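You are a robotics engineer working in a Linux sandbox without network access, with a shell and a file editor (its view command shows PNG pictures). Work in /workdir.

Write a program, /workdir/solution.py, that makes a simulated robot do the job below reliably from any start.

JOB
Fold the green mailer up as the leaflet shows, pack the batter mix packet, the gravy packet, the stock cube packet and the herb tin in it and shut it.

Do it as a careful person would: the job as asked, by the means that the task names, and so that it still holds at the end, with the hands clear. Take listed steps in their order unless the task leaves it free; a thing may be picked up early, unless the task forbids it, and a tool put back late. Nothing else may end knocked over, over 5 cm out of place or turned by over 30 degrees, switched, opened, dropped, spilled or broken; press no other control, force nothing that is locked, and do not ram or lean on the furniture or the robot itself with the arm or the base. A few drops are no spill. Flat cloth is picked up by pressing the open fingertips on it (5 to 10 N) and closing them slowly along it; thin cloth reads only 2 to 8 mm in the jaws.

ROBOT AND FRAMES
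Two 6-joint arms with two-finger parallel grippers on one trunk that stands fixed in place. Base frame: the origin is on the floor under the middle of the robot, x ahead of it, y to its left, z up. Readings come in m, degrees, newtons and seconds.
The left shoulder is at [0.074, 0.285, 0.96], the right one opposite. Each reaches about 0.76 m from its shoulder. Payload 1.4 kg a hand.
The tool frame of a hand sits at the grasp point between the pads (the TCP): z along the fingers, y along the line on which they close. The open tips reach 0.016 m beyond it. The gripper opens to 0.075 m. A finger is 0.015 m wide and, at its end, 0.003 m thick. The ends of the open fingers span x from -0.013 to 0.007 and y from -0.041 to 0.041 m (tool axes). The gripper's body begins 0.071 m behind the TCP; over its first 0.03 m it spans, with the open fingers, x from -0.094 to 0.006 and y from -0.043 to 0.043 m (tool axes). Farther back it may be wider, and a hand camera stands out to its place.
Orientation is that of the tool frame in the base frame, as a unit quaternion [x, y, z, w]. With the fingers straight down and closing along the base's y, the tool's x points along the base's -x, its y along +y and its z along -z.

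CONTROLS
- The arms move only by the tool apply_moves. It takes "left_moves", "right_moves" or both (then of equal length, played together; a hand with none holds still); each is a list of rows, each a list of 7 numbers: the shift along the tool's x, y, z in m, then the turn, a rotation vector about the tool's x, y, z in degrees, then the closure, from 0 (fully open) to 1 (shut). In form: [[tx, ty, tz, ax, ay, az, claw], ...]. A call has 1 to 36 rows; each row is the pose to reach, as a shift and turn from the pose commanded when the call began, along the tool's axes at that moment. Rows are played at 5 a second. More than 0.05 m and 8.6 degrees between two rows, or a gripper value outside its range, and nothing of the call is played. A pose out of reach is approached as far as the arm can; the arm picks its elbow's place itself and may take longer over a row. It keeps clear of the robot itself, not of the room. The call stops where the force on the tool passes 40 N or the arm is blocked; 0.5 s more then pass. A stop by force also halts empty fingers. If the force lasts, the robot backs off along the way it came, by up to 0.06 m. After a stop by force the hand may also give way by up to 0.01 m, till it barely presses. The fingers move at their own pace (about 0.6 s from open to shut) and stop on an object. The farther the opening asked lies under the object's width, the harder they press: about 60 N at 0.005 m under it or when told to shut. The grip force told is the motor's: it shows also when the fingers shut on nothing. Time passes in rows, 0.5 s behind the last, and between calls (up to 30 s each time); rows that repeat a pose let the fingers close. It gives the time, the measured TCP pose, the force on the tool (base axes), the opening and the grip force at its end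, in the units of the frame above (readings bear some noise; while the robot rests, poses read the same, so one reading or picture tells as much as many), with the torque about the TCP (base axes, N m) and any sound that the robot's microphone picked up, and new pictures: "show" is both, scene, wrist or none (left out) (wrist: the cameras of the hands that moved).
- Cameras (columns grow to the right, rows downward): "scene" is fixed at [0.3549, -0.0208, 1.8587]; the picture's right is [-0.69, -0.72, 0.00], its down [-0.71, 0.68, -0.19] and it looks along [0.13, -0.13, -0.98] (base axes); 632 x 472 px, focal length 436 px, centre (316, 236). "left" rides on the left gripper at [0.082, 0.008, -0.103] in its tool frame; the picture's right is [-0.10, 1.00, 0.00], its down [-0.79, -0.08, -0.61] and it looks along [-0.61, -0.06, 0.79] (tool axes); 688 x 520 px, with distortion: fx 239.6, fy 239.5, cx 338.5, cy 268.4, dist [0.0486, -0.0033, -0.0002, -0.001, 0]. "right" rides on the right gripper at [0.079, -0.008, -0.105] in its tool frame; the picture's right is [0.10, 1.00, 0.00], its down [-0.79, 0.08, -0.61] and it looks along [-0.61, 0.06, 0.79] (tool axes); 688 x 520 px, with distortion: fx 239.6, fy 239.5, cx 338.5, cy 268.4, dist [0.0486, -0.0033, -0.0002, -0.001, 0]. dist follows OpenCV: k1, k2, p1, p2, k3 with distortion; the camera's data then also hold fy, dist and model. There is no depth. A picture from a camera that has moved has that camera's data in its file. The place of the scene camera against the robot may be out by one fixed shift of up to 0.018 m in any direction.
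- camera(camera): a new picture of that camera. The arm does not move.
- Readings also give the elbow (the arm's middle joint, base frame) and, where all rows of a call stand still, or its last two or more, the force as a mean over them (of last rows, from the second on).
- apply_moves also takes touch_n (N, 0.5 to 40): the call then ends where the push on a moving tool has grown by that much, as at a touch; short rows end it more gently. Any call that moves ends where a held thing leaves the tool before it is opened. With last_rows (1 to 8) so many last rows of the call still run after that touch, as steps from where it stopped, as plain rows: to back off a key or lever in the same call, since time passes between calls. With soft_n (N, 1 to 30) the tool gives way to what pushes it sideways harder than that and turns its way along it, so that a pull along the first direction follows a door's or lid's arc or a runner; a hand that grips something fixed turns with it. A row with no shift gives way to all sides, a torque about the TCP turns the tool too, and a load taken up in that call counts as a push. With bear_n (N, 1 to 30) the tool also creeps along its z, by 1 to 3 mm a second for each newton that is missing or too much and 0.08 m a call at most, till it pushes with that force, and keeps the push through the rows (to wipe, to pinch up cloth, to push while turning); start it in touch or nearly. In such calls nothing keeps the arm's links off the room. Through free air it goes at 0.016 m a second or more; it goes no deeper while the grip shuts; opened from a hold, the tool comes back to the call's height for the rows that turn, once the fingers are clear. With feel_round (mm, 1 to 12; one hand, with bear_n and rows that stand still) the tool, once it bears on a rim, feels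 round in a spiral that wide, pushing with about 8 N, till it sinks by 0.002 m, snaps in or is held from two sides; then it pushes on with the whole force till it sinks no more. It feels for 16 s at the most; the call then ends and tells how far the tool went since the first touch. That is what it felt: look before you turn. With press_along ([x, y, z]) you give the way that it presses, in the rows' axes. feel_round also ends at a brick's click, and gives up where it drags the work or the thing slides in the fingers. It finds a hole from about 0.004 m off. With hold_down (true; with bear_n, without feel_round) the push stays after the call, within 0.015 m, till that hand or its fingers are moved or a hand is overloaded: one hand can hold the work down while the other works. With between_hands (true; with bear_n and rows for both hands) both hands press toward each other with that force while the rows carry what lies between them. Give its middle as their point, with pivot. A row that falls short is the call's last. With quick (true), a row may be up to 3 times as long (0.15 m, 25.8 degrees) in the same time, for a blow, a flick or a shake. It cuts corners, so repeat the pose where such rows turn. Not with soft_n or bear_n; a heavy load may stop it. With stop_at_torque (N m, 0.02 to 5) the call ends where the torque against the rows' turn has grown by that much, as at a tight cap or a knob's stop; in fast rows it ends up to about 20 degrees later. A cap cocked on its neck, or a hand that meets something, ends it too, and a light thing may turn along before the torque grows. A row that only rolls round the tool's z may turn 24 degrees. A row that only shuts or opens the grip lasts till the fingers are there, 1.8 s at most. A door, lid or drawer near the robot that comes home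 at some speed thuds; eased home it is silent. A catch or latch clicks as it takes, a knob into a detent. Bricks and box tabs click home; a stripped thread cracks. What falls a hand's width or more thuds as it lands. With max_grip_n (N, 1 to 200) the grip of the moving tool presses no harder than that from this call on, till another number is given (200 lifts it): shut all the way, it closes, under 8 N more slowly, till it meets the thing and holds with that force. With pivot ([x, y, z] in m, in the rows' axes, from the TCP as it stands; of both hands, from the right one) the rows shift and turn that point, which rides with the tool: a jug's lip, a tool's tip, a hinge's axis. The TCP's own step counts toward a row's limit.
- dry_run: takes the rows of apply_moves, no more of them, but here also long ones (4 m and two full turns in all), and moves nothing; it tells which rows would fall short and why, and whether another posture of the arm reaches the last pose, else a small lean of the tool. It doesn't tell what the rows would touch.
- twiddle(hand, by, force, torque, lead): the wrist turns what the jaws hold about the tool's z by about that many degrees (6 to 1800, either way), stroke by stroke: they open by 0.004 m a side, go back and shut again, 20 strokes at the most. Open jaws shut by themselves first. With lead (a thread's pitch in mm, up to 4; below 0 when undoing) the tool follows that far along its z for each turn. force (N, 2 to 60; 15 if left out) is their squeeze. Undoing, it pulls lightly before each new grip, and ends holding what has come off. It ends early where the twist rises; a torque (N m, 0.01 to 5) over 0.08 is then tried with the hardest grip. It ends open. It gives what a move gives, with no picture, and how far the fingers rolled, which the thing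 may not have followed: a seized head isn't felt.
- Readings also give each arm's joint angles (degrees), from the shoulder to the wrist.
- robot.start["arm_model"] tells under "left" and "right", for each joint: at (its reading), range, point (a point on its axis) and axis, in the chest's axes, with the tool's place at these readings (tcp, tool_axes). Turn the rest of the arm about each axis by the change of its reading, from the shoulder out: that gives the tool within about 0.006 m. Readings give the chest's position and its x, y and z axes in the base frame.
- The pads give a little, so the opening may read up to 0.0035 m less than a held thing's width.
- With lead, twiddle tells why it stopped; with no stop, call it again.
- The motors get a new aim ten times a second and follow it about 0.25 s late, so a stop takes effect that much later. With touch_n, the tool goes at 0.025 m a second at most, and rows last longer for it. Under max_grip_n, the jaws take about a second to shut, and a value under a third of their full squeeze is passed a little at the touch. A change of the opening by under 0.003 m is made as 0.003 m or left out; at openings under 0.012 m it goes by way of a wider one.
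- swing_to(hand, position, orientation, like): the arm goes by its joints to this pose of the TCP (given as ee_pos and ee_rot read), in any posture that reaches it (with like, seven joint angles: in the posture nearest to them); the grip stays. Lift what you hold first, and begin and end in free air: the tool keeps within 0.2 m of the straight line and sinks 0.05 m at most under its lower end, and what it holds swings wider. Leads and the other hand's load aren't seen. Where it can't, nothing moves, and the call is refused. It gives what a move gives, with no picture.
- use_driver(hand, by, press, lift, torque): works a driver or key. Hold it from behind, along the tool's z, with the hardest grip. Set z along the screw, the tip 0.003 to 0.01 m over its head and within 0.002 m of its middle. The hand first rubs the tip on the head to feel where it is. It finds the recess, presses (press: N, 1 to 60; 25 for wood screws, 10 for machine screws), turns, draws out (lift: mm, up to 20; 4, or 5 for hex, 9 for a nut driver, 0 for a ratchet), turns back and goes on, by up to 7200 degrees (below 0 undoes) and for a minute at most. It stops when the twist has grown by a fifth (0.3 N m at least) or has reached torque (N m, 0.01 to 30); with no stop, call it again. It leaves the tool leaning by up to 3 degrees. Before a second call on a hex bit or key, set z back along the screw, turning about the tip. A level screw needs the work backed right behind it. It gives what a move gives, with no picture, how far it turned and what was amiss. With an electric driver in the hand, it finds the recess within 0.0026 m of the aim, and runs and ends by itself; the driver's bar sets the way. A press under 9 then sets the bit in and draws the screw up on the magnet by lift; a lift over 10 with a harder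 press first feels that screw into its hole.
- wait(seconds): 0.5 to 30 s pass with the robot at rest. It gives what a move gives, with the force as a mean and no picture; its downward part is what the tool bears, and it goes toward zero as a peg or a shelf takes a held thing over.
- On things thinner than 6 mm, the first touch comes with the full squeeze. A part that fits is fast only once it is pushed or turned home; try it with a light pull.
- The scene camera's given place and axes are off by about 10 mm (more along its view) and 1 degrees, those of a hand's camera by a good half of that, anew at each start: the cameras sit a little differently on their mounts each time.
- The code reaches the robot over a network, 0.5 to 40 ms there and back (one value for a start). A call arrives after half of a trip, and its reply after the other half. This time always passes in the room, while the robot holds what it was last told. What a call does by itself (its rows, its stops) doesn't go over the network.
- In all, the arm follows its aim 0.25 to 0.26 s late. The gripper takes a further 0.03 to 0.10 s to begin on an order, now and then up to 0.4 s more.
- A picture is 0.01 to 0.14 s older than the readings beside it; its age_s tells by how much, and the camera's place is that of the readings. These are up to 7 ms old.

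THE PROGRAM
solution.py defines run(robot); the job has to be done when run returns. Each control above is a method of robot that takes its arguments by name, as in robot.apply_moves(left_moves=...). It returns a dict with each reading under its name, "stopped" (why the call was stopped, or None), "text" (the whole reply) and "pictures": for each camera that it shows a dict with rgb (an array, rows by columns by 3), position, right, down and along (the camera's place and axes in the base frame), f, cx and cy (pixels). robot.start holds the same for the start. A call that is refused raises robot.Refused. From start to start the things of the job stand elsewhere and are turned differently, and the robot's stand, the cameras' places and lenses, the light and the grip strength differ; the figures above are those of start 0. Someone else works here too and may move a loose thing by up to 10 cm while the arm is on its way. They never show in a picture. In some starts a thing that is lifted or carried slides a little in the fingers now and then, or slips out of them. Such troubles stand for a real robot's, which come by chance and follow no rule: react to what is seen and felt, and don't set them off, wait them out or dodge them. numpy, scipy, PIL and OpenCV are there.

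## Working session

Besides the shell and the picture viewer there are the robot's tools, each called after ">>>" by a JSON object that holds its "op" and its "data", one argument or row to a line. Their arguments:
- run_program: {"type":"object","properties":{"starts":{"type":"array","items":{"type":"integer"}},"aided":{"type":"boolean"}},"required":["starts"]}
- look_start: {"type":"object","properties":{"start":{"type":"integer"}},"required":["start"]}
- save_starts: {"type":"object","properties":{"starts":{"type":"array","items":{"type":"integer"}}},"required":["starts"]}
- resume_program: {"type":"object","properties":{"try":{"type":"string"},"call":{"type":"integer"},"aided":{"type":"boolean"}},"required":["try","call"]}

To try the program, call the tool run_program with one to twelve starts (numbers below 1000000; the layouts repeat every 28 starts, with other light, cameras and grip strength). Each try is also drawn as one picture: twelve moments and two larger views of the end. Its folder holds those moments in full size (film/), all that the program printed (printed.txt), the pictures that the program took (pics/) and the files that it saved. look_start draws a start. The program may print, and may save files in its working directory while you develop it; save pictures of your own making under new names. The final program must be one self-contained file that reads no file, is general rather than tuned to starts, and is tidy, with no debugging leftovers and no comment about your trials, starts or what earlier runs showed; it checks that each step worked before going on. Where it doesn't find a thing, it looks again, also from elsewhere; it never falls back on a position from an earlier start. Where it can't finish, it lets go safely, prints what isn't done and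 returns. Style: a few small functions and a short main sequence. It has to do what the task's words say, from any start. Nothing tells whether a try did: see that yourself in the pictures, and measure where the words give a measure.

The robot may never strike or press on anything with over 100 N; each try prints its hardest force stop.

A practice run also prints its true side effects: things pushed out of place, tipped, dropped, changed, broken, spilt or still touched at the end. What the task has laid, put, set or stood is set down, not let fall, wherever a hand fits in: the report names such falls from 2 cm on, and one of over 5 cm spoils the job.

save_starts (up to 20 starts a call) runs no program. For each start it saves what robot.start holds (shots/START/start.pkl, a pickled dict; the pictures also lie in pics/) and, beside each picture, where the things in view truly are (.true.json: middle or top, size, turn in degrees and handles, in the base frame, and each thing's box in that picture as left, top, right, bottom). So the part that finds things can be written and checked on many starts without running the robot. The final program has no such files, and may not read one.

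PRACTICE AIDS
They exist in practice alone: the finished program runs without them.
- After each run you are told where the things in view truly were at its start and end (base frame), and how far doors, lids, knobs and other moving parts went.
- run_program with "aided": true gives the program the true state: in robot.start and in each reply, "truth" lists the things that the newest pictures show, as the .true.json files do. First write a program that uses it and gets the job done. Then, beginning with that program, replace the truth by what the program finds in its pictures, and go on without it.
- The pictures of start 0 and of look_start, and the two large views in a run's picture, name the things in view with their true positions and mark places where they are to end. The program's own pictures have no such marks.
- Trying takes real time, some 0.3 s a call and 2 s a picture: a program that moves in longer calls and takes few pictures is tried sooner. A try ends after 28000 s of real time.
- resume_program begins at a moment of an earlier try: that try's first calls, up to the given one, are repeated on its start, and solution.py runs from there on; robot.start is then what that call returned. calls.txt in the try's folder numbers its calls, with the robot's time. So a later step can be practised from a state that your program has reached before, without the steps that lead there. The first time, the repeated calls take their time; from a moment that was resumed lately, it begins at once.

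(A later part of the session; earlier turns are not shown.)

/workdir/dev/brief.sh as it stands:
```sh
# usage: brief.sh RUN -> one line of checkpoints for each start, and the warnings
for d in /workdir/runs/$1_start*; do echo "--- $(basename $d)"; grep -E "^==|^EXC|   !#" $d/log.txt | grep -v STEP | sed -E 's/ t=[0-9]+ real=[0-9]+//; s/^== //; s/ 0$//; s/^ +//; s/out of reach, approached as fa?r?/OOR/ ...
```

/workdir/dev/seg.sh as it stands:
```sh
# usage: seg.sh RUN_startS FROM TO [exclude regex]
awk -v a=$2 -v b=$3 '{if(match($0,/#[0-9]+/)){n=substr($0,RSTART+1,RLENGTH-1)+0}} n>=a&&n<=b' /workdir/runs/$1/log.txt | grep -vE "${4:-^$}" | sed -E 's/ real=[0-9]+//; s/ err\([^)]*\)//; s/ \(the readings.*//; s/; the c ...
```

>>> {"op": "run_program", "data": {
  "starts": [11,16,4,101,111,23],
  "aided": true
}}

```text
start 11: the program ran to its end; ended at 343 s after 230 calls; force stops 0; side effects: none; picture: runs/126_start11/film.png
truly, at the start (base frame, m): green mailer middle [0.302, 0.125, 0.741], turned -92.0 degrees; batter mix packet middle [0.468, -0.428, 0.755], turned -157.0 degrees; green mailer inside top [0.306, 0.125, 0.743], turned -92.0 degrees; gravy packet middle [0.443, -0.359, 0.754], turned -162.0 degrees; stock cube packet middle [0.418, -0.289, 0.753], turned -158.0 degrees; herb tin middle [0.393, -0.219, 0.754], turned -163.0 degrees; green mailer right outer wall middle [0.297, -0.016, 0.741], turned to 0.0 degrees (shut 90.0, open 0.0); green mailer right wall top middle [0.296, -0.052, 0.741], turned to 0.0 degrees (shut 90.0, open 0.0); green mailer right front ear middle [0.2, -0.007, 0.741], turned to -0.0 degrees (shut 90.0, open 0.0); green mailer right inner wall middle [0.295, -0.087, 0.741], turned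 to 0.0 degrees (shut 90.0, open 0.0); green mailer right back ear middle [0.395, -0.013, 0.741], turned to 0.0 degrees (shut 90.0, open 0.0); green mailer front wall middle [0.203, 0.128, 0.741], turned to 0.0 degrees (shut 90.0, open 0.0); green mailer back wall middle [0.401, 0.122, 0.741], turned to -0.0 degrees (shut 90.0, open 0.0); green mailer right lid wing middle [0.496, -0.003, 0.741], turned to 0.0 degrees (shut 90.0, open 0.0); pot stand frame middle [0.455, -0.715, 0.749], turned -90.0 degrees; green mailer lid middle [0.498, 0.119, 0.741], turned to 0.0 degrees (shut 90.0, open 0.0)
truly, at the end (base frame, m): green mailer middle [0.396, 0.175, 0.742], turned -90.0 degrees; batter mix packet middle [0.468, -0.428, 0.755], turned -157.0 degrees; green mailer inside top [0.4, 0.175, 0.743], turned -90.0 degrees; gravy packet middle [0.443, -0.359, 0.754], turned -162.0 degrees; stock cube packet middle [0.418, -0.289, 0.753], turned -158.0 degrees; herb tin middle [0.393, -0.219, 0.754], turned -163.0 degrees; green mailer left lid wing middle [0.456, 0.294, 0.873], turned to 23.8 degrees (shut 90.0, open 0.0); green mailer right lid wing middle [0.465, 0.054, 0.873], turned to 0.0 degrees (shut 90.0, open 0.0); green mailer right front ear middle [0.312, 0.044, 0.771], turned to -26.8 degrees (shut 90.0, open 0.0); green mailer right inner wall middle [0.396, -0.037, 0.742], turned to -0.0 degrees (shut 90.0, open 0.0); green mailer right wall top middle [0.396, -0.002, 0.742], turned to 1.2 degrees (shut 90.0, open 0.0); green mailer left front ear middle [0.313, 0.307, 0.771], turned to -27.2 degrees (shut 90.0, open 0.0); green mailer left back ear middle [0.473, 0.309, 0.773], turned to -18.1 degrees (shut 90.0, open 0.0); green mailer right outer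 wall middle [0.396, 0.034, 0.741], turned to -0.0 degrees (shut 90.0, open 0.0); green mailer left wall top middle [0.397, 0.352, 0.742], turned to -0.0 degrees (shut 90.0, open 0.0); green mailer left outer wall middle [0.397, 0.316, 0.742], turned to 0.0 degrees (shut 90.0, open 0.0)
truly, parts that move: green mailer right outer wall turns from 90 (shut) to 0 (open) degrees: 0 at the start, -0.1 to 2.1 on the way, -0 at the end; green mailer right wall top turns from 90 (shut) to 0 (open) degrees: 0 at the start, 0 to 1.2 on the way, 1.2 at the end; green mailer right front ear turns from 90 (shut) to 0 (open) degrees: -0 at the start, -55.9 to -0 on the way, -26.8 at the end; green mailer right inner wall turns from 90 (shut) to 0 (open) degrees: 0 at the start, 0 to 0 on the way, -0 at the end; green mailer right back ear turns from 90 (shut) to 0 (open) degrees: 0 at the start, -41.2 to 0.4 on the way, -18.1 at the end; green mailer front wall turns from 90 (shut) to 0 (open) degrees: 0 at the start, 0 to 155.1 on the way, 79.8 at the end; green mailer back wall turns from 90 (shut) to 0 (open) degrees: -0 at the start, -0 to 151.9 on the way, 151.9 at the end; green mailer right lid wing turns from 90 (shut) to 0 (open) degrees: 0 at the start, 0 to 0 on the way, 0 at the end
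== #230 fold_flaps right 0 t=343 real=534

start 16: the program ran to its end; ended at 370 s after 265 calls; force stops 0; side effects: none; picture: runs/126_start16/film.png
truly, at the start (base frame, m): green mailer middle [0.331, 0.18, 0.741], turned -143.0 degrees; batter mix packet middle [0.404, -0.259, 0.755], turned 94.0 degrees; green mailer inside top [0.333, 0.177, 0.743], turned -143.0 degrees; gravy packet middle [0.478, -0.258, 0.754], turned 89.0 degrees; stock cube packet middle [0.552, -0.256, 0.753], turned 93.0 degrees; herb tin middle [0.626, -0.255, 0.754], turned 88.0 degrees; green mailer back wall middle [0.39, 0.1, 0.741], turned to -0.0 degrees (shut 90.0, open 0.0); green mailer right back ear middle [0.281, 0.021, 0.741], turned to 0.0 degrees (shut 90.0, open 0.0); green mailer right outer wall middle [0.218, 0.096, 0.741], turned to -0.0 degrees (shut 90.0, open 0.0); green mailer right wall top middle [0.189, 0.075, 0.741], turned to -0.0 degrees (shut 90.0, open 0.0); green mailer front wall middle [0.272, 0.259, 0.741], turned to 0.0 degrees (shut 90.0, open 0.0); green mailer right inner wall middle [0.16, 0.054, 0.741], turned to -0.0 degrees (shut 90.0, open 0.0); green mailer lid middle [0.448, 0.022, 0.741], turned to 0.0 degrees (shut 90.0, open 0.0); green mailer right front ear middle [0.164, 0.178, 0.741], turned to -0.0 degrees (shut 90.0, open 0.0); green mailer right lid wing middle [0.351, -0.051, 0.741], turned to 0.0 degrees (shut 90.0, open 0.0); green mailer left back ear middle [0.498, 0.182, 0.741], turned to 0.0 degrees (shut 90.0, open 0.0)
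truly, at the end (base frame, m): green mailer middle [0.389, 0.18, 0.742], turned -91.0 degrees; batter mix packet middle [0.404, -0.259, 0.755], turned 94.0 degrees; green mailer inside top [0.393, 0.18, 0.743], turned -91.0 degrees; gravy packet middle [0.478, -0.258, 0.754], turned 89.0 degrees; stock cube packet middle [0.552, -0.256, 0.753], turned 93.0 degrees; herb tin middle [0.626, -0.255, 0.754], turned 88.0 degrees; green mailer left lid wing middle [0.448, 0.299, 0.873], turned to 22.9 degrees (shut 90.0, open 0.0); green mailer right lid wing middle [0.455, 0.058, 0.873], turned to 0.0 degrees (shut 90.0, open 0.0); green mailer right front ear middle [0.305, 0.048, 0.771], turned to -23.6 degrees (shut 90.0, open 0.0); green mailer right inner wall middle [0.387, -0.032, 0.742], turned to -0.0 degrees (shut 90.0, open 0.0); green mailer right wall top middle [0.387, 0.003, 0.742], turned to 0.6 degrees (shut 90.0, open 0.0); green mailer left front ear middle [0.308, 0.313, 0.771], turned to -24.3 degrees (shut 90.0, open 0.0); green mailer left back ear middle [0.467, 0.312, 0.773], turned to -17.2 degrees (shut 90.0, open 0.0); green mailer right outer wall middle [0.388, 0.039, 0.741], turned to -0.0 degrees (shut 90.0, open 0.0); green mailer left wall top middle [0.391, 0.357, 0.742], turned to -0.0 degrees (shut 90.0, open 0.0); green mailer left outer wall middle [0.391, 0.321, 0.742], turned to 0.0 degrees (shut 90.0, open 0.0)
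truly, parts that move: green mailer back wall turns from 90 (shut) to 0 (open) degrees: -0 at the start, -0 to 151.5 on the way, 151.5 at the end; green mailer right back ear turns from 90 (shut) to 0 (open) degrees: 0 at the start, -40.2 to 0.1 on the way, -17.2 at the end; green mailer right outer wall turns from 90 (shut) to 0 (open) degrees: -0 at the start, -0.1 to 1.9 on the way, -0 at the end; green mailer right wall top turns from 90 (shut) to 0 (open) degrees: -0 at the start, -0 to 0.6 on the way, 0.6 at the end; green mailer front wall turns from 90 (shut) to 0 (open) degrees: 0 at the start, 0 to 154.3 on the way, 81.9 at the end; green mailer right inner wall turns from 90 (shut) to 0 (open) degrees: -0 at the start, -0 to -0 on the way, -0 at the end; green mailer lid turns from 90 (shut) to 0 (open) degrees: 0 at the start, -2.5 to 15.7 on the way, 2 at the end; green mailer right front ear turns from 90 (shut) to 0 (open) degrees: -0 at the start, -55.2 to -0 on the way, -23.6 at the end
== #265 fold_flaps right 0 t=370 real=578

start 4: the program ran to its end; ended at 343 s after 245 calls; force stops 0; side effects: none; picture: runs/126_start4/film.png
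truly, at the start (base frame, m): green mailer middle [0.298, 0.075, 0.741], turned -42.0 degrees; batter mix packet middle [0.422, -0.267, 0.755], turned 45.0 degrees; green mailer inside top [0.3, 0.078, 0.743], turned -42.0 degrees; gravy packet middle [0.471, -0.322, 0.754], turned 40.0 degrees; stock cube packet middle [0.52, -0.377, 0.753], turned 44.0 degrees; herb tin middle [0.57, -0.432, 0.754], turned 39.0 degrees; green mailer front wall middle [0.232, 0.002, 0.741], turned to 0.0 degrees (shut 90.0, open 0.0); green mailer right front ear middle [0.332, -0.087, 0.741], turned to -0.0 degrees (shut 90.0, open 0.0); green mailer right outer wall middle [0.402, -0.019, 0.741], turned to 0.0 degrees (shut 90.0, open 0.0); green mailer back wall middle [0.364, 0.149, 0.741], turned to -0.0 degrees (shut 90.0, open 0.0); green mailer left front ear middle [0.132, 0.093, 0.741], turned to -0.0 degrees (shut 90.0, open 0.0); green mailer left outer wall middle [0.193, 0.17, 0.741], turned to 0.0 degrees (shut 90.0, open 0.0); green mailer right wall top middle [0.429, -0.043, 0.741], turned to 0.0 degrees (shut 90.0, open 0.0); green mailer right back ear middle [0.463, 0.058, 0.741], turned to 0.0 degrees (shut 90.0, open 0.0); green mailer left wall top middle [0.166, 0.194, 0.741], turned to 0.0 degrees (shut 90.0, open 0.0); green mailer right inner wall middle [0.455, -0.067, 0.741], turned to 0.0 degrees (shut 90.0, open 0.0)
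truly, at the end (base frame, m): green mailer middle [0.372, 0.177, 0.742], turned -87.0 degrees; batter mix packet middle [0.422, -0.267, 0.755], turned 45.0 degrees; green mailer inside top [0.376, 0.177, 0.743], turned -87.0 degrees; gravy packet middle [0.471, -0.322, 0.754], turned 40.0 degrees; stock cube packet middle [0.52, -0.377, 0.753], turned 44.0 degrees; herb tin middle [0.57, -0.432, 0.754], turned 39.0 degrees; green mailer left lid wing middle [0.423, 0.299, 0.873], turned to 23.6 degrees (shut 90.0, open 0.0); green mailer right lid wing middle [0.448, 0.06, 0.873], turned to 0.0 degrees (shut 90.0, open 0.0); green mailer right front ear middle [0.297, 0.04, 0.771], turned to -26.0 degrees (shut 90.0, open 0.0); green mailer right inner wall middle [0.385, -0.035, 0.742], turned to -0.0 degrees (shut 90.0, open 0.0); green mailer left front ear middle [0.281, 0.303, 0.771], turned to -26.1 degrees (shut 90.0, open 0.0); green mailer right wall top middle [0.383, 0.0, 0.742], turned to 0.8 degrees (shut 90.0, open 0.0); green mailer left back ear middle [0.441, 0.314, 0.773], turned to -18.5 degrees (shut 90.0, open 0.0); green mailer left wall top middle [0.362, 0.353, 0.742], turned to -0.0 degrees (shut 90.0, open 0.0); green mailer left outer wall middle [0.364, 0.317, 0.742], turned to 0.0 degrees (shut 90.0, open 0.0); green mailer left inner wall middle [0.36, 0.388, 0.742], turned to -0.0 degrees (shut 90.0, open 0.0)
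truly, parts that move: green mailer front wall turns from 90 (shut) to 0 (open) degrees: 0 at the start, 0 to 155.3 on the way, 82.7 at the end; green mailer right front ear turns from 90 (shut) to 0 (open) degrees: -0 at the start, -56.2 to -0 on the way, -26 at the end; green mailer right outer wall turns from 90 (shut) to 0 (open) degrees: 0 at the start, 0 to 1.9 on the way, -0 at the end; green mailer back wall turns from 90 (shut) to 0 (open) degrees: -0 at the start, -0 to 152 on the way, 152 at the end; green mailer left front ear turns from 90 (shut) to 0 (open) degrees: -0 at the start, -59.3 to -0 on the way, -26.1 at the end; green mailer left outer wall turns from 90 (shut) to 0 (open) degrees: 0 at the start, 0 to 0 on the way, 0 at the end; green mailer right wall top turns from 90 (shut) to 0 (open) degrees: 0 at the start, 0 to 0.8 on the way, 0.8 at the end; green mailer right back ear turns from 90 (shut) to 0 (open) degrees: 0 at the start, -41.8 to 0 on the way, -18.5 at the end
== #245 fold_flaps right 0 t=343 real=559

start 101: the program ran to its end; ended at 308 s after 215 calls; force stops 0; side effects: none; picture: runs/126_start101/film.png
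truly, at the start (base frame, m): green mailer middle [0.301, 0.131, 0.741], turned -76.0 degrees; batter mix packet middle [0.6, -0.206, 0.755], turned -87.0 degrees; green mailer inside top [0.304, 0.132, 0.743], turned -76.0 degrees; gravy packet middle [0.526, -0.206, 0.754], turned -92.0 degrees; stock cube packet middle [0.452, -0.206, 0.753], turned -88.0 degrees; herb tin middle [0.378, -0.206, 0.754], turned -93.0 degrees; green mailer right front ear middle [0.238, -0.023, 0.741], turned to -0.0 degrees (shut 90.0, open 0.0); green mailer right outer wall middle [0.335, -0.005, 0.741], turned to 0.0 degrees (shut 90.0, open 0.0); green mailer front wall middle [0.205, 0.107, 0.741], turned to 0.0 degrees (shut 90.0, open 0.0); green mailer right wall top middle [0.343, -0.04, 0.741], turned to 0.0 degrees (shut 90.0, open 0.0); green mailer right inner wall middle [0.352, -0.075, 0.741], turned to 0.0 degrees (shut 90.0, open 0.0); small steel tray middle [0.492, -0.206, 0.746], turned -90.0 degrees; green mailer right back ear middle [0.428, 0.024, 0.741], turned to 0.0 degrees (shut 90.0, open 0.0); green mailer back wall middle [0.397, 0.155, 0.741], turned to -0.0 degrees (shut 90.0, open 0.0); green mailer left front ear middle [0.173, 0.239, 0.741], turned to -0.0 degrees (shut 90.0, open 0.0); green mailer left outer wall middle [0.266, 0.268, 0.741], turned to 0.0 degrees (shut 90.0, open 0.0)
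truly, at the end (base frame, m): green mailer middle [0.363, 0.197, 0.742], turned -92.0 degrees; batter mix packet middle [0.6, -0.206, 0.755], turned -87.0 degrees; green mailer inside top [0.367, 0.197, 0.743], turned -92.0 degrees; gravy packet middle [0.526, -0.206, 0.754], turned -92.0 degrees; stock cube packet middle [0.452, -0.206, 0.753], turned -88.0 degrees; green mailer left lid wing middle [0.418, 0.315, 0.872], turned to 22.5 degrees (shut 90.0, open 0.0); green mailer right lid wing middle [0.421, 0.074, 0.873], turned to 0.0 degrees (shut 90.0, open 0.0); green mailer right front ear middle [0.275, 0.068, 0.77], turned to -26.1 degrees (shut 90.0, open 0.0); green mailer right inner wall middle [0.357, -0.015, 0.742], turned to -0.0 degrees (shut 90.0, open 0.0); green mailer right wall top middle [0.358, 0.021, 0.742], turned to 1.3 degrees (shut 90.0, open 0.0); green mailer left back ear middle [0.444, 0.328, 0.773], turned to -21.0 degrees (shut 90.0, open 0.0); green mailer left front ear middle [0.282, 0.331, 0.77], turned to -26.7 degrees (shut 90.0, open 0.0); green mailer left wall top middle [0.368, 0.374, 0.742], turned to 0.1 degrees (shut 90.0, open 0.0); green mailer right outer wall middle [0.359, 0.056, 0.741], turned to -0.0 degrees (shut 90.0, open 0.0); green mailer left outer wall middle [0.367, 0.338, 0.742], turned to 0.0 degrees (shut 90.0, open 0.0); green mailer left inner wall middle [0.369, 0.41, 0.742], turned to -0.0 degrees (shut 90.0, open 0.0)
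truly, parts that move: green mailer right front ear turns from 90 (shut) to 0 (open) degrees: -0 at the start, -55.1 to -0 on the way, -26.1 at the end; green mailer right outer wall turns from 90 (shut) to 0 (open) degrees: 0 at the start, -0.1 to 1.9 on the way, -0 at the end; green mailer front wall turns from 90 (shut) to 0 (open) degrees: 0 at the start, 0 to 155.2 on the way, 80.7 at the end; green mailer right wall top turns from 90 (shut) to 0 (open) degrees: 0 at the start, 0 to 1.5 on the way, 1.3 at the end; green mailer right inner wall turns from 90 (shut) to 0 (open) degrees: 0 at the start, 0 to 0 on the way, -0 at the end; green mailer right back ear turns from 90 (shut) to 0 (open) degrees: 0 at the start, -46.3 to 0 on the way, -21 at the end; green mailer back wall turns from 90 (shut) to 0 (open) degrees: -0 at the start, -0 to 153.4 on the way, 153.4 at the end; green mailer left front ear turns from 90 (shut) to 0 (open) degrees: -0 at the start, -58.9 to -0 on the way, -26.7 at the end
== #215 fold_flaps right 0 t=308 real=482

start 111: the program ran to its end; ended at 332 s after 233 calls; force stops 0; side effects: none; picture: runs/126_start111/film.png
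truly, at the start (base frame, m): green mailer middle [0.372, 0.143, 0.741], turned -79.0 degrees; batter mix packet middle [0.325, -0.185, 0.755], turned -17.0 degrees; green mailer inside top [0.376, 0.144, 0.743], turned -79.0 degrees; gravy packet middle [0.299, -0.254, 0.754], turned -22.0 degrees; stock cube packet middle [0.274, -0.324, 0.753], turned -18.0 degrees; herb tin middle [0.248, -0.393, 0.754], turned -23.0 degrees; green mailer right front ear middle [0.301, -0.007, 0.741], turned to -0.0 degrees (shut 90.0, open 0.0); small steel tray middle [0.287, -0.286, 0.746], turned -20.0 degrees; green mailer front wall middle [0.275, 0.125, 0.741], turned to 0.0 degrees (shut 90.0, open 0.0); green mailer right outer wall middle [0.398, 0.005, 0.741], turned to 0.0 degrees (shut 90.0, open 0.0); green mailer right wall top middle [0.405, -0.03, 0.741], turned to 0.0 degrees (shut 90.0, open 0.0); green mailer right inner wall middle [0.411, -0.065, 0.741], turned to 0.0 degrees (shut 90.0, open 0.0); green mailer left front ear middle [0.251, 0.258, 0.741], turned to -0.0 degrees (shut 90.0, open 0.0); green mailer right back ear middle [0.493, 0.029, 0.741], turned to 0.0 degrees (shut 90.0, open 0.0); green mailer back wall middle [0.469, 0.162, 0.741], turned to -0.0 degrees (shut 90.0, open 0.0); green mailer left outer wall middle [0.346, 0.282, 0.741], turned to 0.0 degrees (shut 90.0, open 0.0)
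truly, at the end (base frame, m): green mailer middle [0.387, 0.18, 0.741], turned -91.0 degrees; batter mix packet middle [0.325, -0.185, 0.755], turned -17.0 degrees; green mailer inside top [0.391, 0.18, 0.743], turned -91.0 degrees; gravy packet middle [0.299, -0.254, 0.754], turned -22.0 degrees; stock cube packet middle [0.274, -0.324, 0.753], turned -18.0 degrees; herb tin middle [0.248, -0.393, 0.754], turned -23.0 degrees; green mailer left lid wing middle [0.456, 0.298, 0.873], turned to 24.5 degrees (shut 90.0, open 0.0); green mailer right front ear middle [0.309, 0.047, 0.772], turned to -14.2 degrees (shut 90.0, open 0.0); green mailer right lid wing middle [0.463, 0.058, 0.872], turned to 0.0 degrees (shut 90.0, open 0.0); green mailer right inner wall middle [0.385, -0.032, 0.742], turned to -0.0 degrees (shut 90.0, open 0.0); green mailer left front ear middle [0.312, 0.315, 0.772], turned to -14.2 degrees (shut 90.0, open 0.0); green mailer right wall top middle [0.385, 0.003, 0.742], turned to 0.4 degrees (shut 90.0, open 0.0); green mailer right outer wall middle [0.385, 0.039, 0.742], turned to 0.0 degrees (shut 90.0, open 0.0); green mailer left wall top middle [0.389, 0.357, 0.742], turned to -0.0 degrees (shut 90.0, open 0.0); green mailer left back ear middle [0.466, 0.313, 0.772], turned to -15.3 degrees (shut 90.0, open 0.0); green mailer left inner wall middle [0.389, 0.392, 0.742], turned to -0.0 degrees (shut 90.0, open 0.0)
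truly, parts that move: green mailer right front ear turns from 90 (shut) to 0 (open) degrees: -0 at the start, -33.8 to 0.3 on the way, -14.2 at the end; green mailer front wall turns from 90 (shut) to 0 (open) degrees: 0 at the start, 0 to 148.5 on the way, 85.2 at the end; green mailer right outer wall turns from 90 (shut) to 0 (open) degrees: 0 at the start, 0 to 1.8 on the way, 0 at the end; green mailer right wall top turns from 90 (shut) to 0 (open) degrees: 0 at the start, 0 to 0.4 on the way, 0.4 at the end; green mailer right inner wall turns from 90 (shut) to 0 (open) degrees: 0 at the start, 0 to 0 on the way, -0 at the end; green mailer left front ear turns from 90 (shut) to 0 (open) degrees: -0 at the start, -33.8 to -0 on the way, -14.2 at the end; green mailer right back ear turns from 90 (shut) to 0 (open) degrees: 0 at the start, -36.5 to 0 on the way, -15.3 at the end; green mailer back wall turns from 90 (shut) to 0 (open) degrees: -0 at the start, -0 to 150.7 on the way, 84.7 at the end
== #233 fold_flaps right 0 t=332 real=514

start 23: the program ran to its end; ended at 341 s after 243 calls; force stops 0; side effects: none; picture: runs/126_start23/film.png
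truly, at the start (base frame, m): green mailer middle [0.483, 0.165, 0.741], turned -150.0 degrees; batter mix packet middle [0.577, -0.483, 0.755], turned -173.0 degrees; green mailer inside top [0.485, 0.162, 0.743], turned -150.0 degrees; gravy packet middle [0.572, -0.409, 0.754], turned -179.0 degrees; stock cube packet middle [0.568, -0.335, 0.753], turned -174.0 degrees; herb tin middle [0.563, -0.261, 0.754], turned -180.0 degrees; green mailer right inner wall middle [0.299, 0.06, 0.741], turned to 0.0 degrees (shut 90.0, open 0.0); green mailer right wall top middle [0.329, 0.077, 0.741], turned to 0.0 degrees (shut 90.0, open 0.0); green mailer right outer wall middle [0.36, 0.095, 0.741], turned to 0.0 degrees (shut 90.0, open 0.0); green mailer right front ear middle [0.317, 0.183, 0.741], turned to -0.0 degrees (shut 90.0, open 0.0); green mailer right back ear middle [0.414, 0.014, 0.741], turned to 0.0 degrees (shut 90.0, open 0.0); green mailer right lid wing middle [0.476, -0.067, 0.741], turned to 0.0 degrees (shut 90.0, open 0.0); green mailer front wall middle [0.433, 0.251, 0.741], turned to 0.0 degrees (shut 90.0, open 0.0); green mailer back wall middle [0.532, 0.079, 0.741], turned to -0.0 degrees (shut 90.0, open 0.0); green mailer lid middle [0.58, -0.005, 0.741], turned to 0.0 degrees (shut 90.0, open 0.0); green mailer tuck flap middle [0.627, -0.086, 0.741], turned to -0.0 degrees (shut 90.0, open 0.0)
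truly, at the end (base frame, m): green mailer middle [0.39, 0.175, 0.742], turned -93.0 degrees; batter mix packet middle [0.577, -0.483, 0.755], turned -173.0 degrees; green mailer inside top [0.394, 0.174, 0.743], turned -93.0 degrees; gravy packet middle [0.572, -0.409, 0.754], turned -179.0 degrees; stock cube packet middle [0.568, -0.335, 0.753], turned -174.0 degrees; herb tin middle [0.563, -0.261, 0.754], turned -180.0 degrees; green mailer left lid wing middle [0.45, 0.291, 0.873], turned to 22.9 degrees (shut 90.0, open 0.0); green mailer right lid wing middle [0.447, 0.05, 0.873], turned to 0.0 degrees (shut 90.0, open 0.0); green mailer right front ear middle [0.3, 0.047, 0.77], turned to -23.6 degrees (shut 90.0, open 0.0); green mailer right inner wall middle [0.379, -0.037, 0.742], turned to -0.0 degrees (shut 90.0, open 0.0); green mailer right wall top middle [0.381, -0.002, 0.742], turned to 0.6 degrees (shut 90.0, open 0.0); green mailer left front ear middle [0.313, 0.311, 0.77], turned to -25.0 degrees (shut 90.0, open 0.0); green mailer left back ear middle [0.476, 0.302, 0.773], turned to -26.5 degrees (shut 90.0, open 0.0); green mailer left wall top middle [0.4, 0.351, 0.742], turned to 0.1 degrees (shut 90.0, open 0.0); green mailer right outer wall middle [0.383, 0.034, 0.741], turned to -0.0 degrees (shut 90.0, open 0.0); green mailer left inner wall middle [0.402, 0.386, 0.742], turned to 0.0 degrees (shut 90.0, open 0.0)
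truly, parts that move: green mailer right inner wall turns from 90 (shut) to 0 (open) degrees: 0 at the start, 0 to 0 on the way, -0 at the end; green mailer right wall top turns from 90 (shut) to 0 (open) degrees: 0 at the start, 0 to 0.6 on the way, 0.6 at the end; green mailer right outer wall turns from 90 (shut) to 0 (open) degrees: 0 at the start, 0 to 1.9 on the way, -0 at the end; green mailer right front ear turns from 90 (shut) to 0 (open) degrees: -0 at the start, -52 to -0 on the way, -23.6 at the end; green mailer right back ear turns from 90 (shut) to 0 (open) degrees: 0 at the start, -55 to 0.4 on the way, -26.5 at the end; green mailer right lid wing turns from 90 (shut) to 0 (open) degrees: 0 at the start, 0 to 0 on the way, 0 at the end; green mailer front wall turns from 90 (shut) to 0 (open) degrees: 0 at the start, 0 to 153.9 on the way, 79 at the end; green mailer back wall turns from 90 (shut) to 0 (open) degrees: -0 at the start, -0.1 to 156.1 on the way, 156.1 at the end
== #243 fold_flaps right 0 t=341 real=543
```

```bash
cd /workdir; bash dev/brief.sh 126 60
```

```text
--- 126_start101
#15 slide_blank|#40 raise_front|#40 lift_front_edge|#40 lift_lid|#40 pinch_up_wing|!#113 GAP 2|!#114 GAP 1|#154 raise_back|#215 fold_flaps R|
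--- 126_start11
#15 slide_blank|#40 raise_front|#40 lift_front_edge|#40 lift_lid|#40 pinch_up_wing|#55 pinch_up_wing 1|!#128 GAP 7|!#129 GAP 6|#169 raise_back|#230 fold_flaps R|
--- 126_start111
#15 slide_blank|#37 raise_front|#37 lift_front_edge|#37 lift_lid|#37 pinch_up_wing|!#110 GAP 2|!#111 GAP 1|#151 raise_back|#212 carry_mailer|#233 fold_flaps R|
--- 126_start16
#15 slide_blank|#45 slide_blank 1|#69 slide_blank 2|#90 raise_front|#90 lift_front_edge|#90 lift_lid|#90 pinch_up_wing|!#163 GAP 6|!#164 GAP 6|#204 raise_back|#265 fold_flaps R|
--- 126_start23
#15 slide_blank|#48 slide_blank 1|#68 raise_front|#68 lift_front_edge|#68 lift_lid|#68 pinch_up_wing|#182 raise_back|#243 fold_flaps R|
--- 126_start4
#15 slide_blank|#47 slide_blank 1|#70 raise_front|#70 lift_front_edge|#70 lift_lid|#70 pinch_up_wing|#184 raise_back|#245 fold_flaps R|
```

```bash
cd /workdir; bash dev/seg.sh 126_start101 55 154 | cut -c1-150; bash dev/seg.sh 126_start16 15 90 | cut -c1-150
```

```text
#55 LOOK slr 0.97 at(365 202 -88) LW~21/22
#57 LOOK r 0.91 d(4 5 1)
#59 bear_down r(39 -15 13) e(-1 -2 0) F(3 -2 1) g46 
#62 bear_down r(38 -12 4) e(-2 1 1) F(1 0 7) g46 
#63 bear_down r(42 -18 -3) e(2 -5 -6) F(-1 0 20) g46 
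#65 LOOK l 0.95 d(-2 -4 0)
#66 lift_lid l(-163 165 16) e(2 -5 -6) F(1 -1 1) g75 
#69 lift_lid l(-160 175 5) e(0 0 1) F(1 -2 2) g75 
#72 lift_lid l(-112 211 4) e(-4 -1 0) F(0 -4 1) g75 LW=28 
#77 lift_lid l(-107 102 147) e(-2 5 2) F(-4 4 -2) g75 B=74 Lid=4 Tk=-3 LW=38 
#79 lift_lid l(-187 173 67) e(-2 -1 -4) F(2 -2 1) g75 B=34 Lid=0 LW=23 
#82 LOOK sl 0.95 at(364 200 -88) B~33/34
#85 withdraw<let_go r(59 -38 85) e(-4 4 2) F(-1 1 0) g73 M+(2 0 0 t0) 
#88 LOOK l 0.95 d(1 2 1)
#90 LOOK r 0.95 d(2 0 2)
#92 bear_down r(81 115 12) e(1 0 -1) F(2 -2 0) g0 M+(-1 11 0 t32) 
#95 bear_down r(80 116 1) e(0 1 -2) F(0 -2 2) g0 M+(0 0 0 t32) B=32 
#96 bear_down r(80 116 1) e(0 1 -2) F(-1 0 3) g0 M+(0 0 0 t32) 
#97 withdraw<lift_front_edge r(79 116 2) e(-1 1 -1) F(1 -1 2) g0 M+(0 0 0 t32) 
#98 withdraw<lift_front_edge r(78 121 86) e(-2 6 8) F(0 0 -2) g0 M+(0 0 0 t32) 
#102 lift_front_edge l(-28 -109 6) e(2 3 2) F(0 -1 1) g75 M+(0 -6 0 t17) 
#103 lift_front_edge r(45 -9 70) e(0 1 -3) F(2 -2 1) g0 M+(0 2 0 t21) 
#105 bear_down r(42 -9 15) e(-3 1 2) F(-1 0 1) g0 M+(0 -4 -1 t9) 
#108 bear_down r(41 -8 6) e(-4 2 3) F(0 0 6) g0 M+(-2 1 0 t5) F=7 
#109 bear_down r(47 -14 -8) e(2 -4 -11) F(-2 0 19) g0 F=16 
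   !#113 GAP 2
   !#114 GAP 1
#114 lift_front_edge l(-28 -79 49) e(2 5 1) F(-1 -4 -2) g75 M+(3 6 -3 t0) F=66 
#115 lift_front_edge l(-28 -123 85) e(2 2 -1) F(-1 0 -1) g75 F=34 
#122 LOOK slr 0.94 at(374 200 -92) F~32/34
#124 LOOK r 0.95 d(0 2 1)
#126 bear_down r(21 32 13) e(-1 -1 0) F(2 -3 1) g0 
#129 bear_down r(20 35 2) e(-2 2 -1) F(0 2 4) g0 
#130 bear_down r(25 31 -7) e(3 -2 -10) F(0 2 20) g0 
#132 LOOK l 1.00 d(0 0 0)
#134 raise_front l(-29 -132 23) e(0 -1 -1) F(0 -1 1) g75 
#135 raise_front l(-27 -115 26) e(2 6 2) F(1 -7 3) g75 F=38 
#145 raise_front l(-30 -18 29) e(0 3 0) F(2 -8 12) g75 F=154 LFe=-51 RFe=-51 
#147 raise_front l(-27 -92 100) e(1 1 -1) F(0 0 0) g75 F=89 LFe=-30 RFe=-28 
#154 LOOK slr 0.88 at(374 199 -92) F~88/89 LFe~-29/-30 RFe~-30/-28
== #154 STEP fold the back wall t=233
== #154 raise_back 0 t=233
#15 LOOK slr 0.91 at(333 184 -144)
== #15 STEP lay it within reach t=26
== #15 slide_blank 0 t=26
#20 LOOK slr 0.82 at(334 183 -143)
#23 touch_down l(-186 -82 16) e(-1 1 0) F(0 0 1) g0 r(184 82 15) e(-1 -1 -1) F(-1 0 1) g0 
#24 touch_down l(-185 -83 -2) e(0 0 -2) F(0 1 8) g0 r(185 83 9) e(0 0 9) F(0 -1 12) g0 
#25 lead l(-180 -74 0) e(-9 -5 1) F(-4 -2 3) g0 r(163 65 14) e(-8 -4 0) F(1 -1 0) g0 M+(-6 -1 -1 t0) 
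#26 lead l(-180 -77 0) e(-12 3 2) F(-3 0 2) g0 r(150 82 14) e(-11 -4 0) F(4 1 1) g0 
#27 lead l(-170 -81 0) e(-12 12 2) F(-4 1 2) g0 r(146 96 14) e(-9 -10 0) F(0 0 1) g0 M+(6 1 2 t0) 
#28 lead l(-168 -85 -1) e(-18 23 1) F(-1 1 4) g0 r(138 111 13) e(-5 -14 -1) F(2 -1 2) g0 M+(0 4 2 t0) 
#29 lead l(-165 -90 -1) e(-25 35 0) F(-2 2 4) g0 r(125 131 14) e(-3 -13 0) F(3 -1 4) g0 M+(-2 6 2 t0) 
#30 lead l(-161 -97 0) e(-33 41 1) F(-1 3 5) g0 r(113 145 13) e(0 -15 -1) F(4 -2 3) g0 M+(-1 4 3 t0) 
#31 lead l(-159 -100 0) e(-43 46 1) F(-1 3 2) g0 r(98 160 14) e(3 -14 0) F(4 0 3) g0 M+(-2 5 3 t0) 
#32 lead l(-158 -102 -1) e(-51 50 1) F(-3 6 10) g0 r(84 172 14) e(9 -14 0) F(3 -1 4) g0 M+(-3 5 2 t0) 
#33 lead l(-158 -102 -1) e(-60 55 1) F(-4 7 12) g0 r(71 182 14) e(16 -16 0) F(3 -1 4) g0 M+(-3 4 2 t0) 
#34 lead l(-155 -103 -1) e(-68 58 0) F(-7 7 10) g0 r(56 190 14) e(24 -19 0) F(4 -2 5) g0 M+(-4 3 2 t0) 
#35 lead l(-153 -105 -1) e(-77 59 0) F(-10 7 11) g0 r(35 198 12) e(27 -22 -2) F(7 -1 6) g0 M+(-3 3 3 t0) 
#36 lead l(-153 -104 -2) e(-87 61 0) F(-9 6 11) g0 r(34 199 12) e(47 -29 -2) F(9 -2 8) g0 
#37 lead l(-153 -104 -2) e(-86 61 0) F(-9 6 11) g0 r(7 213 13) e(20 -19 -1) F(4 0 6) g0 M+(-5 15 6 t0) 
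#38 lead l(-153 -104 -2) e(-86 61 0) F(-10 6 11) g0 r(6 211 14) e(16 -18 0) F(0 1 6) g0 
#39 lead l(-153 -104 -2) e(-86 61 0) F(-9 6 12) g0 r(6 210 14) e(14 -17 0) F(-1 0 4) g0 
#40 slide_blank l(-84 -154 58) e(0 5 -2) F(-1 1 0) g0 r(5 224 56) e(0 -2 -4) F(0 0 0) g0 M+(13 -12 5 t0) 
#45 LOOK slr 0.96 at(369 165 -111)
== #45 slide_blank 1 t=67
#50 LOOK slr 0.92 at(367 162 -112)
#53 touch_down l(-184 -85 15) e(1 -2 -1) F(0 -1 1) g0 r(185 83 15) e(0 0 -1) F(1 0 0) g0 
#54 touch_down l(-186 -82 0) e(-1 1 0) F(1 -1 9) g0 r(185 83 4) e(0 0 4) F(2 1 10) g0 
#55 lead l(-180 -76 2) e(-9 -7 0) F(-4 0 2) g0 r(180 77 6) e(9 8 -1) F(4 2 5) g0 
#56 lead l(-179 -77 2) e(-9 3 0) F(-2 -2 5) g0 r(178 77 5) e(19 -8 -2) F(6 -1 4) g0 
#57 lead l(-179 -78 2) e(-16 15 0) F(-4 1 8) g0 r(173 80 5) e(35 -25 -2) F(6 -2 6) g0 
#58 lead l(-179 -78 2) e(-24 32 0) F(-5 5 7) g0 r(152 93 5) e(38 -37 -2) F(7 -5 7) g0 M+(-14 4 3 t0) 
#59 lead l(-176 -84 1) e(-32 47 -1) F(-5 6 8) g0 r(151 96 5) e(52 -53 -2) F(8 -6 8) g0 
#60 lead l(-170 -89 1) e(-34 49 -1) F(-8 5 9) g0 r(150 97 5) e(60 -61 -2) F(10 -7 11) g0 M+(2 -2 2 t0) 
#61 lead l(-170 -89 1) e(-34 49 -1) F(-7 5 10) g0 r(150 97 5) e(60 -61 -2) F(10 -7 10) g0 
#62 lead l(-170 -89 1) e(-34 49 -1) F(-6 6 10) g0 r(150 97 5) e(60 -61 -2) F(10 -7 10) g0 
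#63 lead l(-170 -89 1) e(-34 49 -1) F(-7 5 10) g0 r(150 97 5) e(60 -61 -2) F(9 -7 10) g0 
#64 slide_blank l(-162 -132 57) e(0 -2 -3) F(-1 2 0) g0 r(114 149 54) e(-1 -1 -6) F(-2 0 -1) g0 M+(-6 2 6 t0) 
#69 LOOK slr 0.97 at(375 179 -101)
== #69 slide_blank 2 t=96
#74 LOOK slr 0.93 at(375 178 -101)
#77 touch_down l(-186 85 16) e(-1 2 0) F(0 0 1) g0 r(185 -84 14) e(0 -1 -2) F(-1 1 1) g0 
#78 touch_down l(-185 82 0) e(0 -1 0) F(0 1 7) g0 r(184 -83 5) e(-1 0 5) F(0 0 11) g0 
#79 lead l(-177 75 2) e(-6 6 1) F(-1 4 1) g0 r(175 -70 6) e(4 -1 -2) F(4 -2 3) g0 
#80 lead l(-177 68 2) e(1 10 1) F(-2 6 2) g0 r(174 -50 6) e(-1 0 -2) F(3 -2 4) g0 M+(2 7 4 t0) 
#81 lead l(-181 57 2) e(3 15 1) F(-1 6 2) g0 r(179 -33 6) e(1 -3 -2) F(3 -2 3) g0 M+(1 4 4 t0) 
#82 lead l(-183 53 2) e(3 17 1) F(-1 5 1) g0 r(179 -28 6) e(2 -3 -2) F(4 -2 2) g0 M+(0 0 2 t0) 
#83 lead l(-184 51 1) e(3 18 1) F(0 5 2) g0 r(180 -26 6) e(3 -1 -2) F(5 -3 3) g0 
#84 lead l(-184 49 2) e(3 18 1) F(-2 4 2) g0 r(179 -26 6) e(4 -1 -2) F(5 -2 3) g0 
#85 slide_blank l(-194 52 57) e(2 -2 -3) F(0 -1 -2) g0 r(188 -32 59) e(-1 2 -1) F(-1 2 0) g0 M+(-3 -5 3 t0) 
#90 LOOK slr 0.96 at(381 177 -88)
== #90 STEP fold the front wall t=121
== #90 raise_front 0 t=121
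== #90 lift_front_edge 0 t=121
== #90 lift_lid 0 t=121
== #90 pinch_up_wing 0 t=121
```

```bash
cd /workdir; for d in runs/12[0-3]_start*; do grep -A14 '^== .*set_back' $d/log.txt | grep -E 'set_back (left|right)|B=|B~' | sed -E 's/ real=[0-9]+//; s/ err\([^)]*\)//; s/ F\([^)]*\)//; s/ at\([^)]*\)//; s/ [LR](Fe|Be|O|T|I)[=~][-0-9/]+//g' | cut -c1-100 | sed "s/^/${d#runs/}: /"; done | head -70
```

```text
122_start59: == #306 set_back right 0 t=441
122_start59: #314 set_back r(202 101 127) e(2 7 -4) g0 B=89 
122_start59: #317 LOOK sr 0.78 B~90/89
122_start63: == #362 set_back right 0 t=516
122_start63: #370 set_back r(202 100 130) e(2 6 -1) g0 B=89 
122_start63: #373 LOOK sr 0.66 B~90/89
122_start65: == #311 set_back right 0 t=441
122_start65: #319 set_back r(202 101 131) e(2 8 -1) g0 M+(-2 2 1 t0) F=90 B=82 
122_start65: #322 LOOK sr 0.78 B~83/82
122_start65: == #322 set_back right 1 t=454
122_start65: #330 set_back r(202 98 126) e(2 4 -6) g0 B=89 
122_start65: #333 LOOK sr 0.75 B~90/89
122_start68: == #331 set_back right 0 t=484
122_start68: #340 set_back r(201 101 133) e(1 8 1) g0 F=90 B=80 
122_start68: #343 LOOK sr 0.72 B~80/80
122_start68: == #343 set_back right 1 t=498
122_start68: #354 LOOK sr 0.73 B~80/79
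122_start68: == #354 set_back right 2 t=511
122_start68: #362 set_back r(201 95 131) e(1 2 -1) g0 F=89 B=78 
122_start68: #365 LOOK sr 0.76 B~78/78
122_start68: == #365 set_back right 3 t=525
122_start72: == #370 set_back right 0 t=538
122_start72: #378 set_back r(204 98 124) e(4 4 -8) g0 F=89 B=77 
122_start72: #381 LOOK sr 0.71 B~76/77
122_start72: == #381 set_back right 1 t=551
122_start72: #392 LOOK sr 0.72 B~76/77
122_start72: == #392 set_back right 2 t=564
122_start72: #401 set_back r(205 96 121) e(5 3 -11) g0 F=89 B=79 
122_start72: #404 LOOK sr 0.70 B~79/79
122_start72: == #404 set_back right 3 t=578
122_start74: == #347 set_back right 0 t=493
122_start74: #355 set_back r(203 99 127) e(3 5 -5) g0 F=89 B=82 
122_start74: #358 LOOK sr 0.73 B~81/82
122_start74: == #358 set_back right 1 t=506
122_start74: #369 LOOK sr 0.75 B~82/83
122_start74: == #369 set_back right 2 t=519
122_start74: #380 LOOK sr 0.72 B~82/83
122_start74: == #380 set_back right 3 t=532
122_start76: == #310 set_back right 0 t=445
122_start76: #318 set_back r(202 98 130) e(2 4 -1) g0 B=88 
122_start76: #321 LOOK sr 0.69 B~89/88
123_start109: == #328 set_back right 0 t=466
123_start109: #337 set_back r(203 102 140) e(1 5 -2) g0 B=89 
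123_start109: #340 LOOK sr 0.85 B~88/89
123_start59: == #316 set_back right 0 t=450
123_start59: #325 set_back r(203 104 140) e(2 5 -2) g0 B=89 
123_start59: #328 LOOK sr 0.84 B~90/89
123_start65: == #325 set_back right 0 t=453
123_start65: #334 set_back r(202 105 140) e(1 7 -2) g0 B=89 
123_start65: #337 LOOK sr 0.79 B~89/89
123_start66: == #308 set_back right 0 t=434
123_start66: #318 set_back r(202 106 141) e(1 7 -1) g0 B=88 
123_start66: #321 LOOK sr 0.70 B~89/88
123_start68: == #344 set_back right 0 t=485
123_start68: #355 set_back r(200 103 142) e(0 6 -1) g0 B=89 
123_start68: #358 LOOK sr 0.64 B~89/89
123_start72: == #330 set_back right 0 t=467
123_start72: #339 set_back r(203 104 141) e(2 6 -1) g0 B=89 
123_start72: #342 LOOK sr 0.75 B~90/89
123_start85: == #342 set_back right 0 t=476
123_start85: #351 set_back r(202 102 142) e(1 3 0) g0 B=88 
123_start85: #354 LOOK sr 0.82 B~89/88
123_start86: == #315 set_back right 0 t=449
123_start86: #325 set_back r(203 97 143) e(2 5 -1) g0 B=88 
123_start86: #328 LOOK sr 0.69 B~90/88
123_start86: == #328 set_back right 1 t=464
123_start86: #337 set_back r(203 50 140) e(3 4 -5) g0 B=77 
123_start86: #340 LOOK sr 0.77 B~79/77
123_start86: == #340 set_back right 2 t=478
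123_start86: #350 set_back r(203 98 142) e(2 4 -2) g0 B=88 
```

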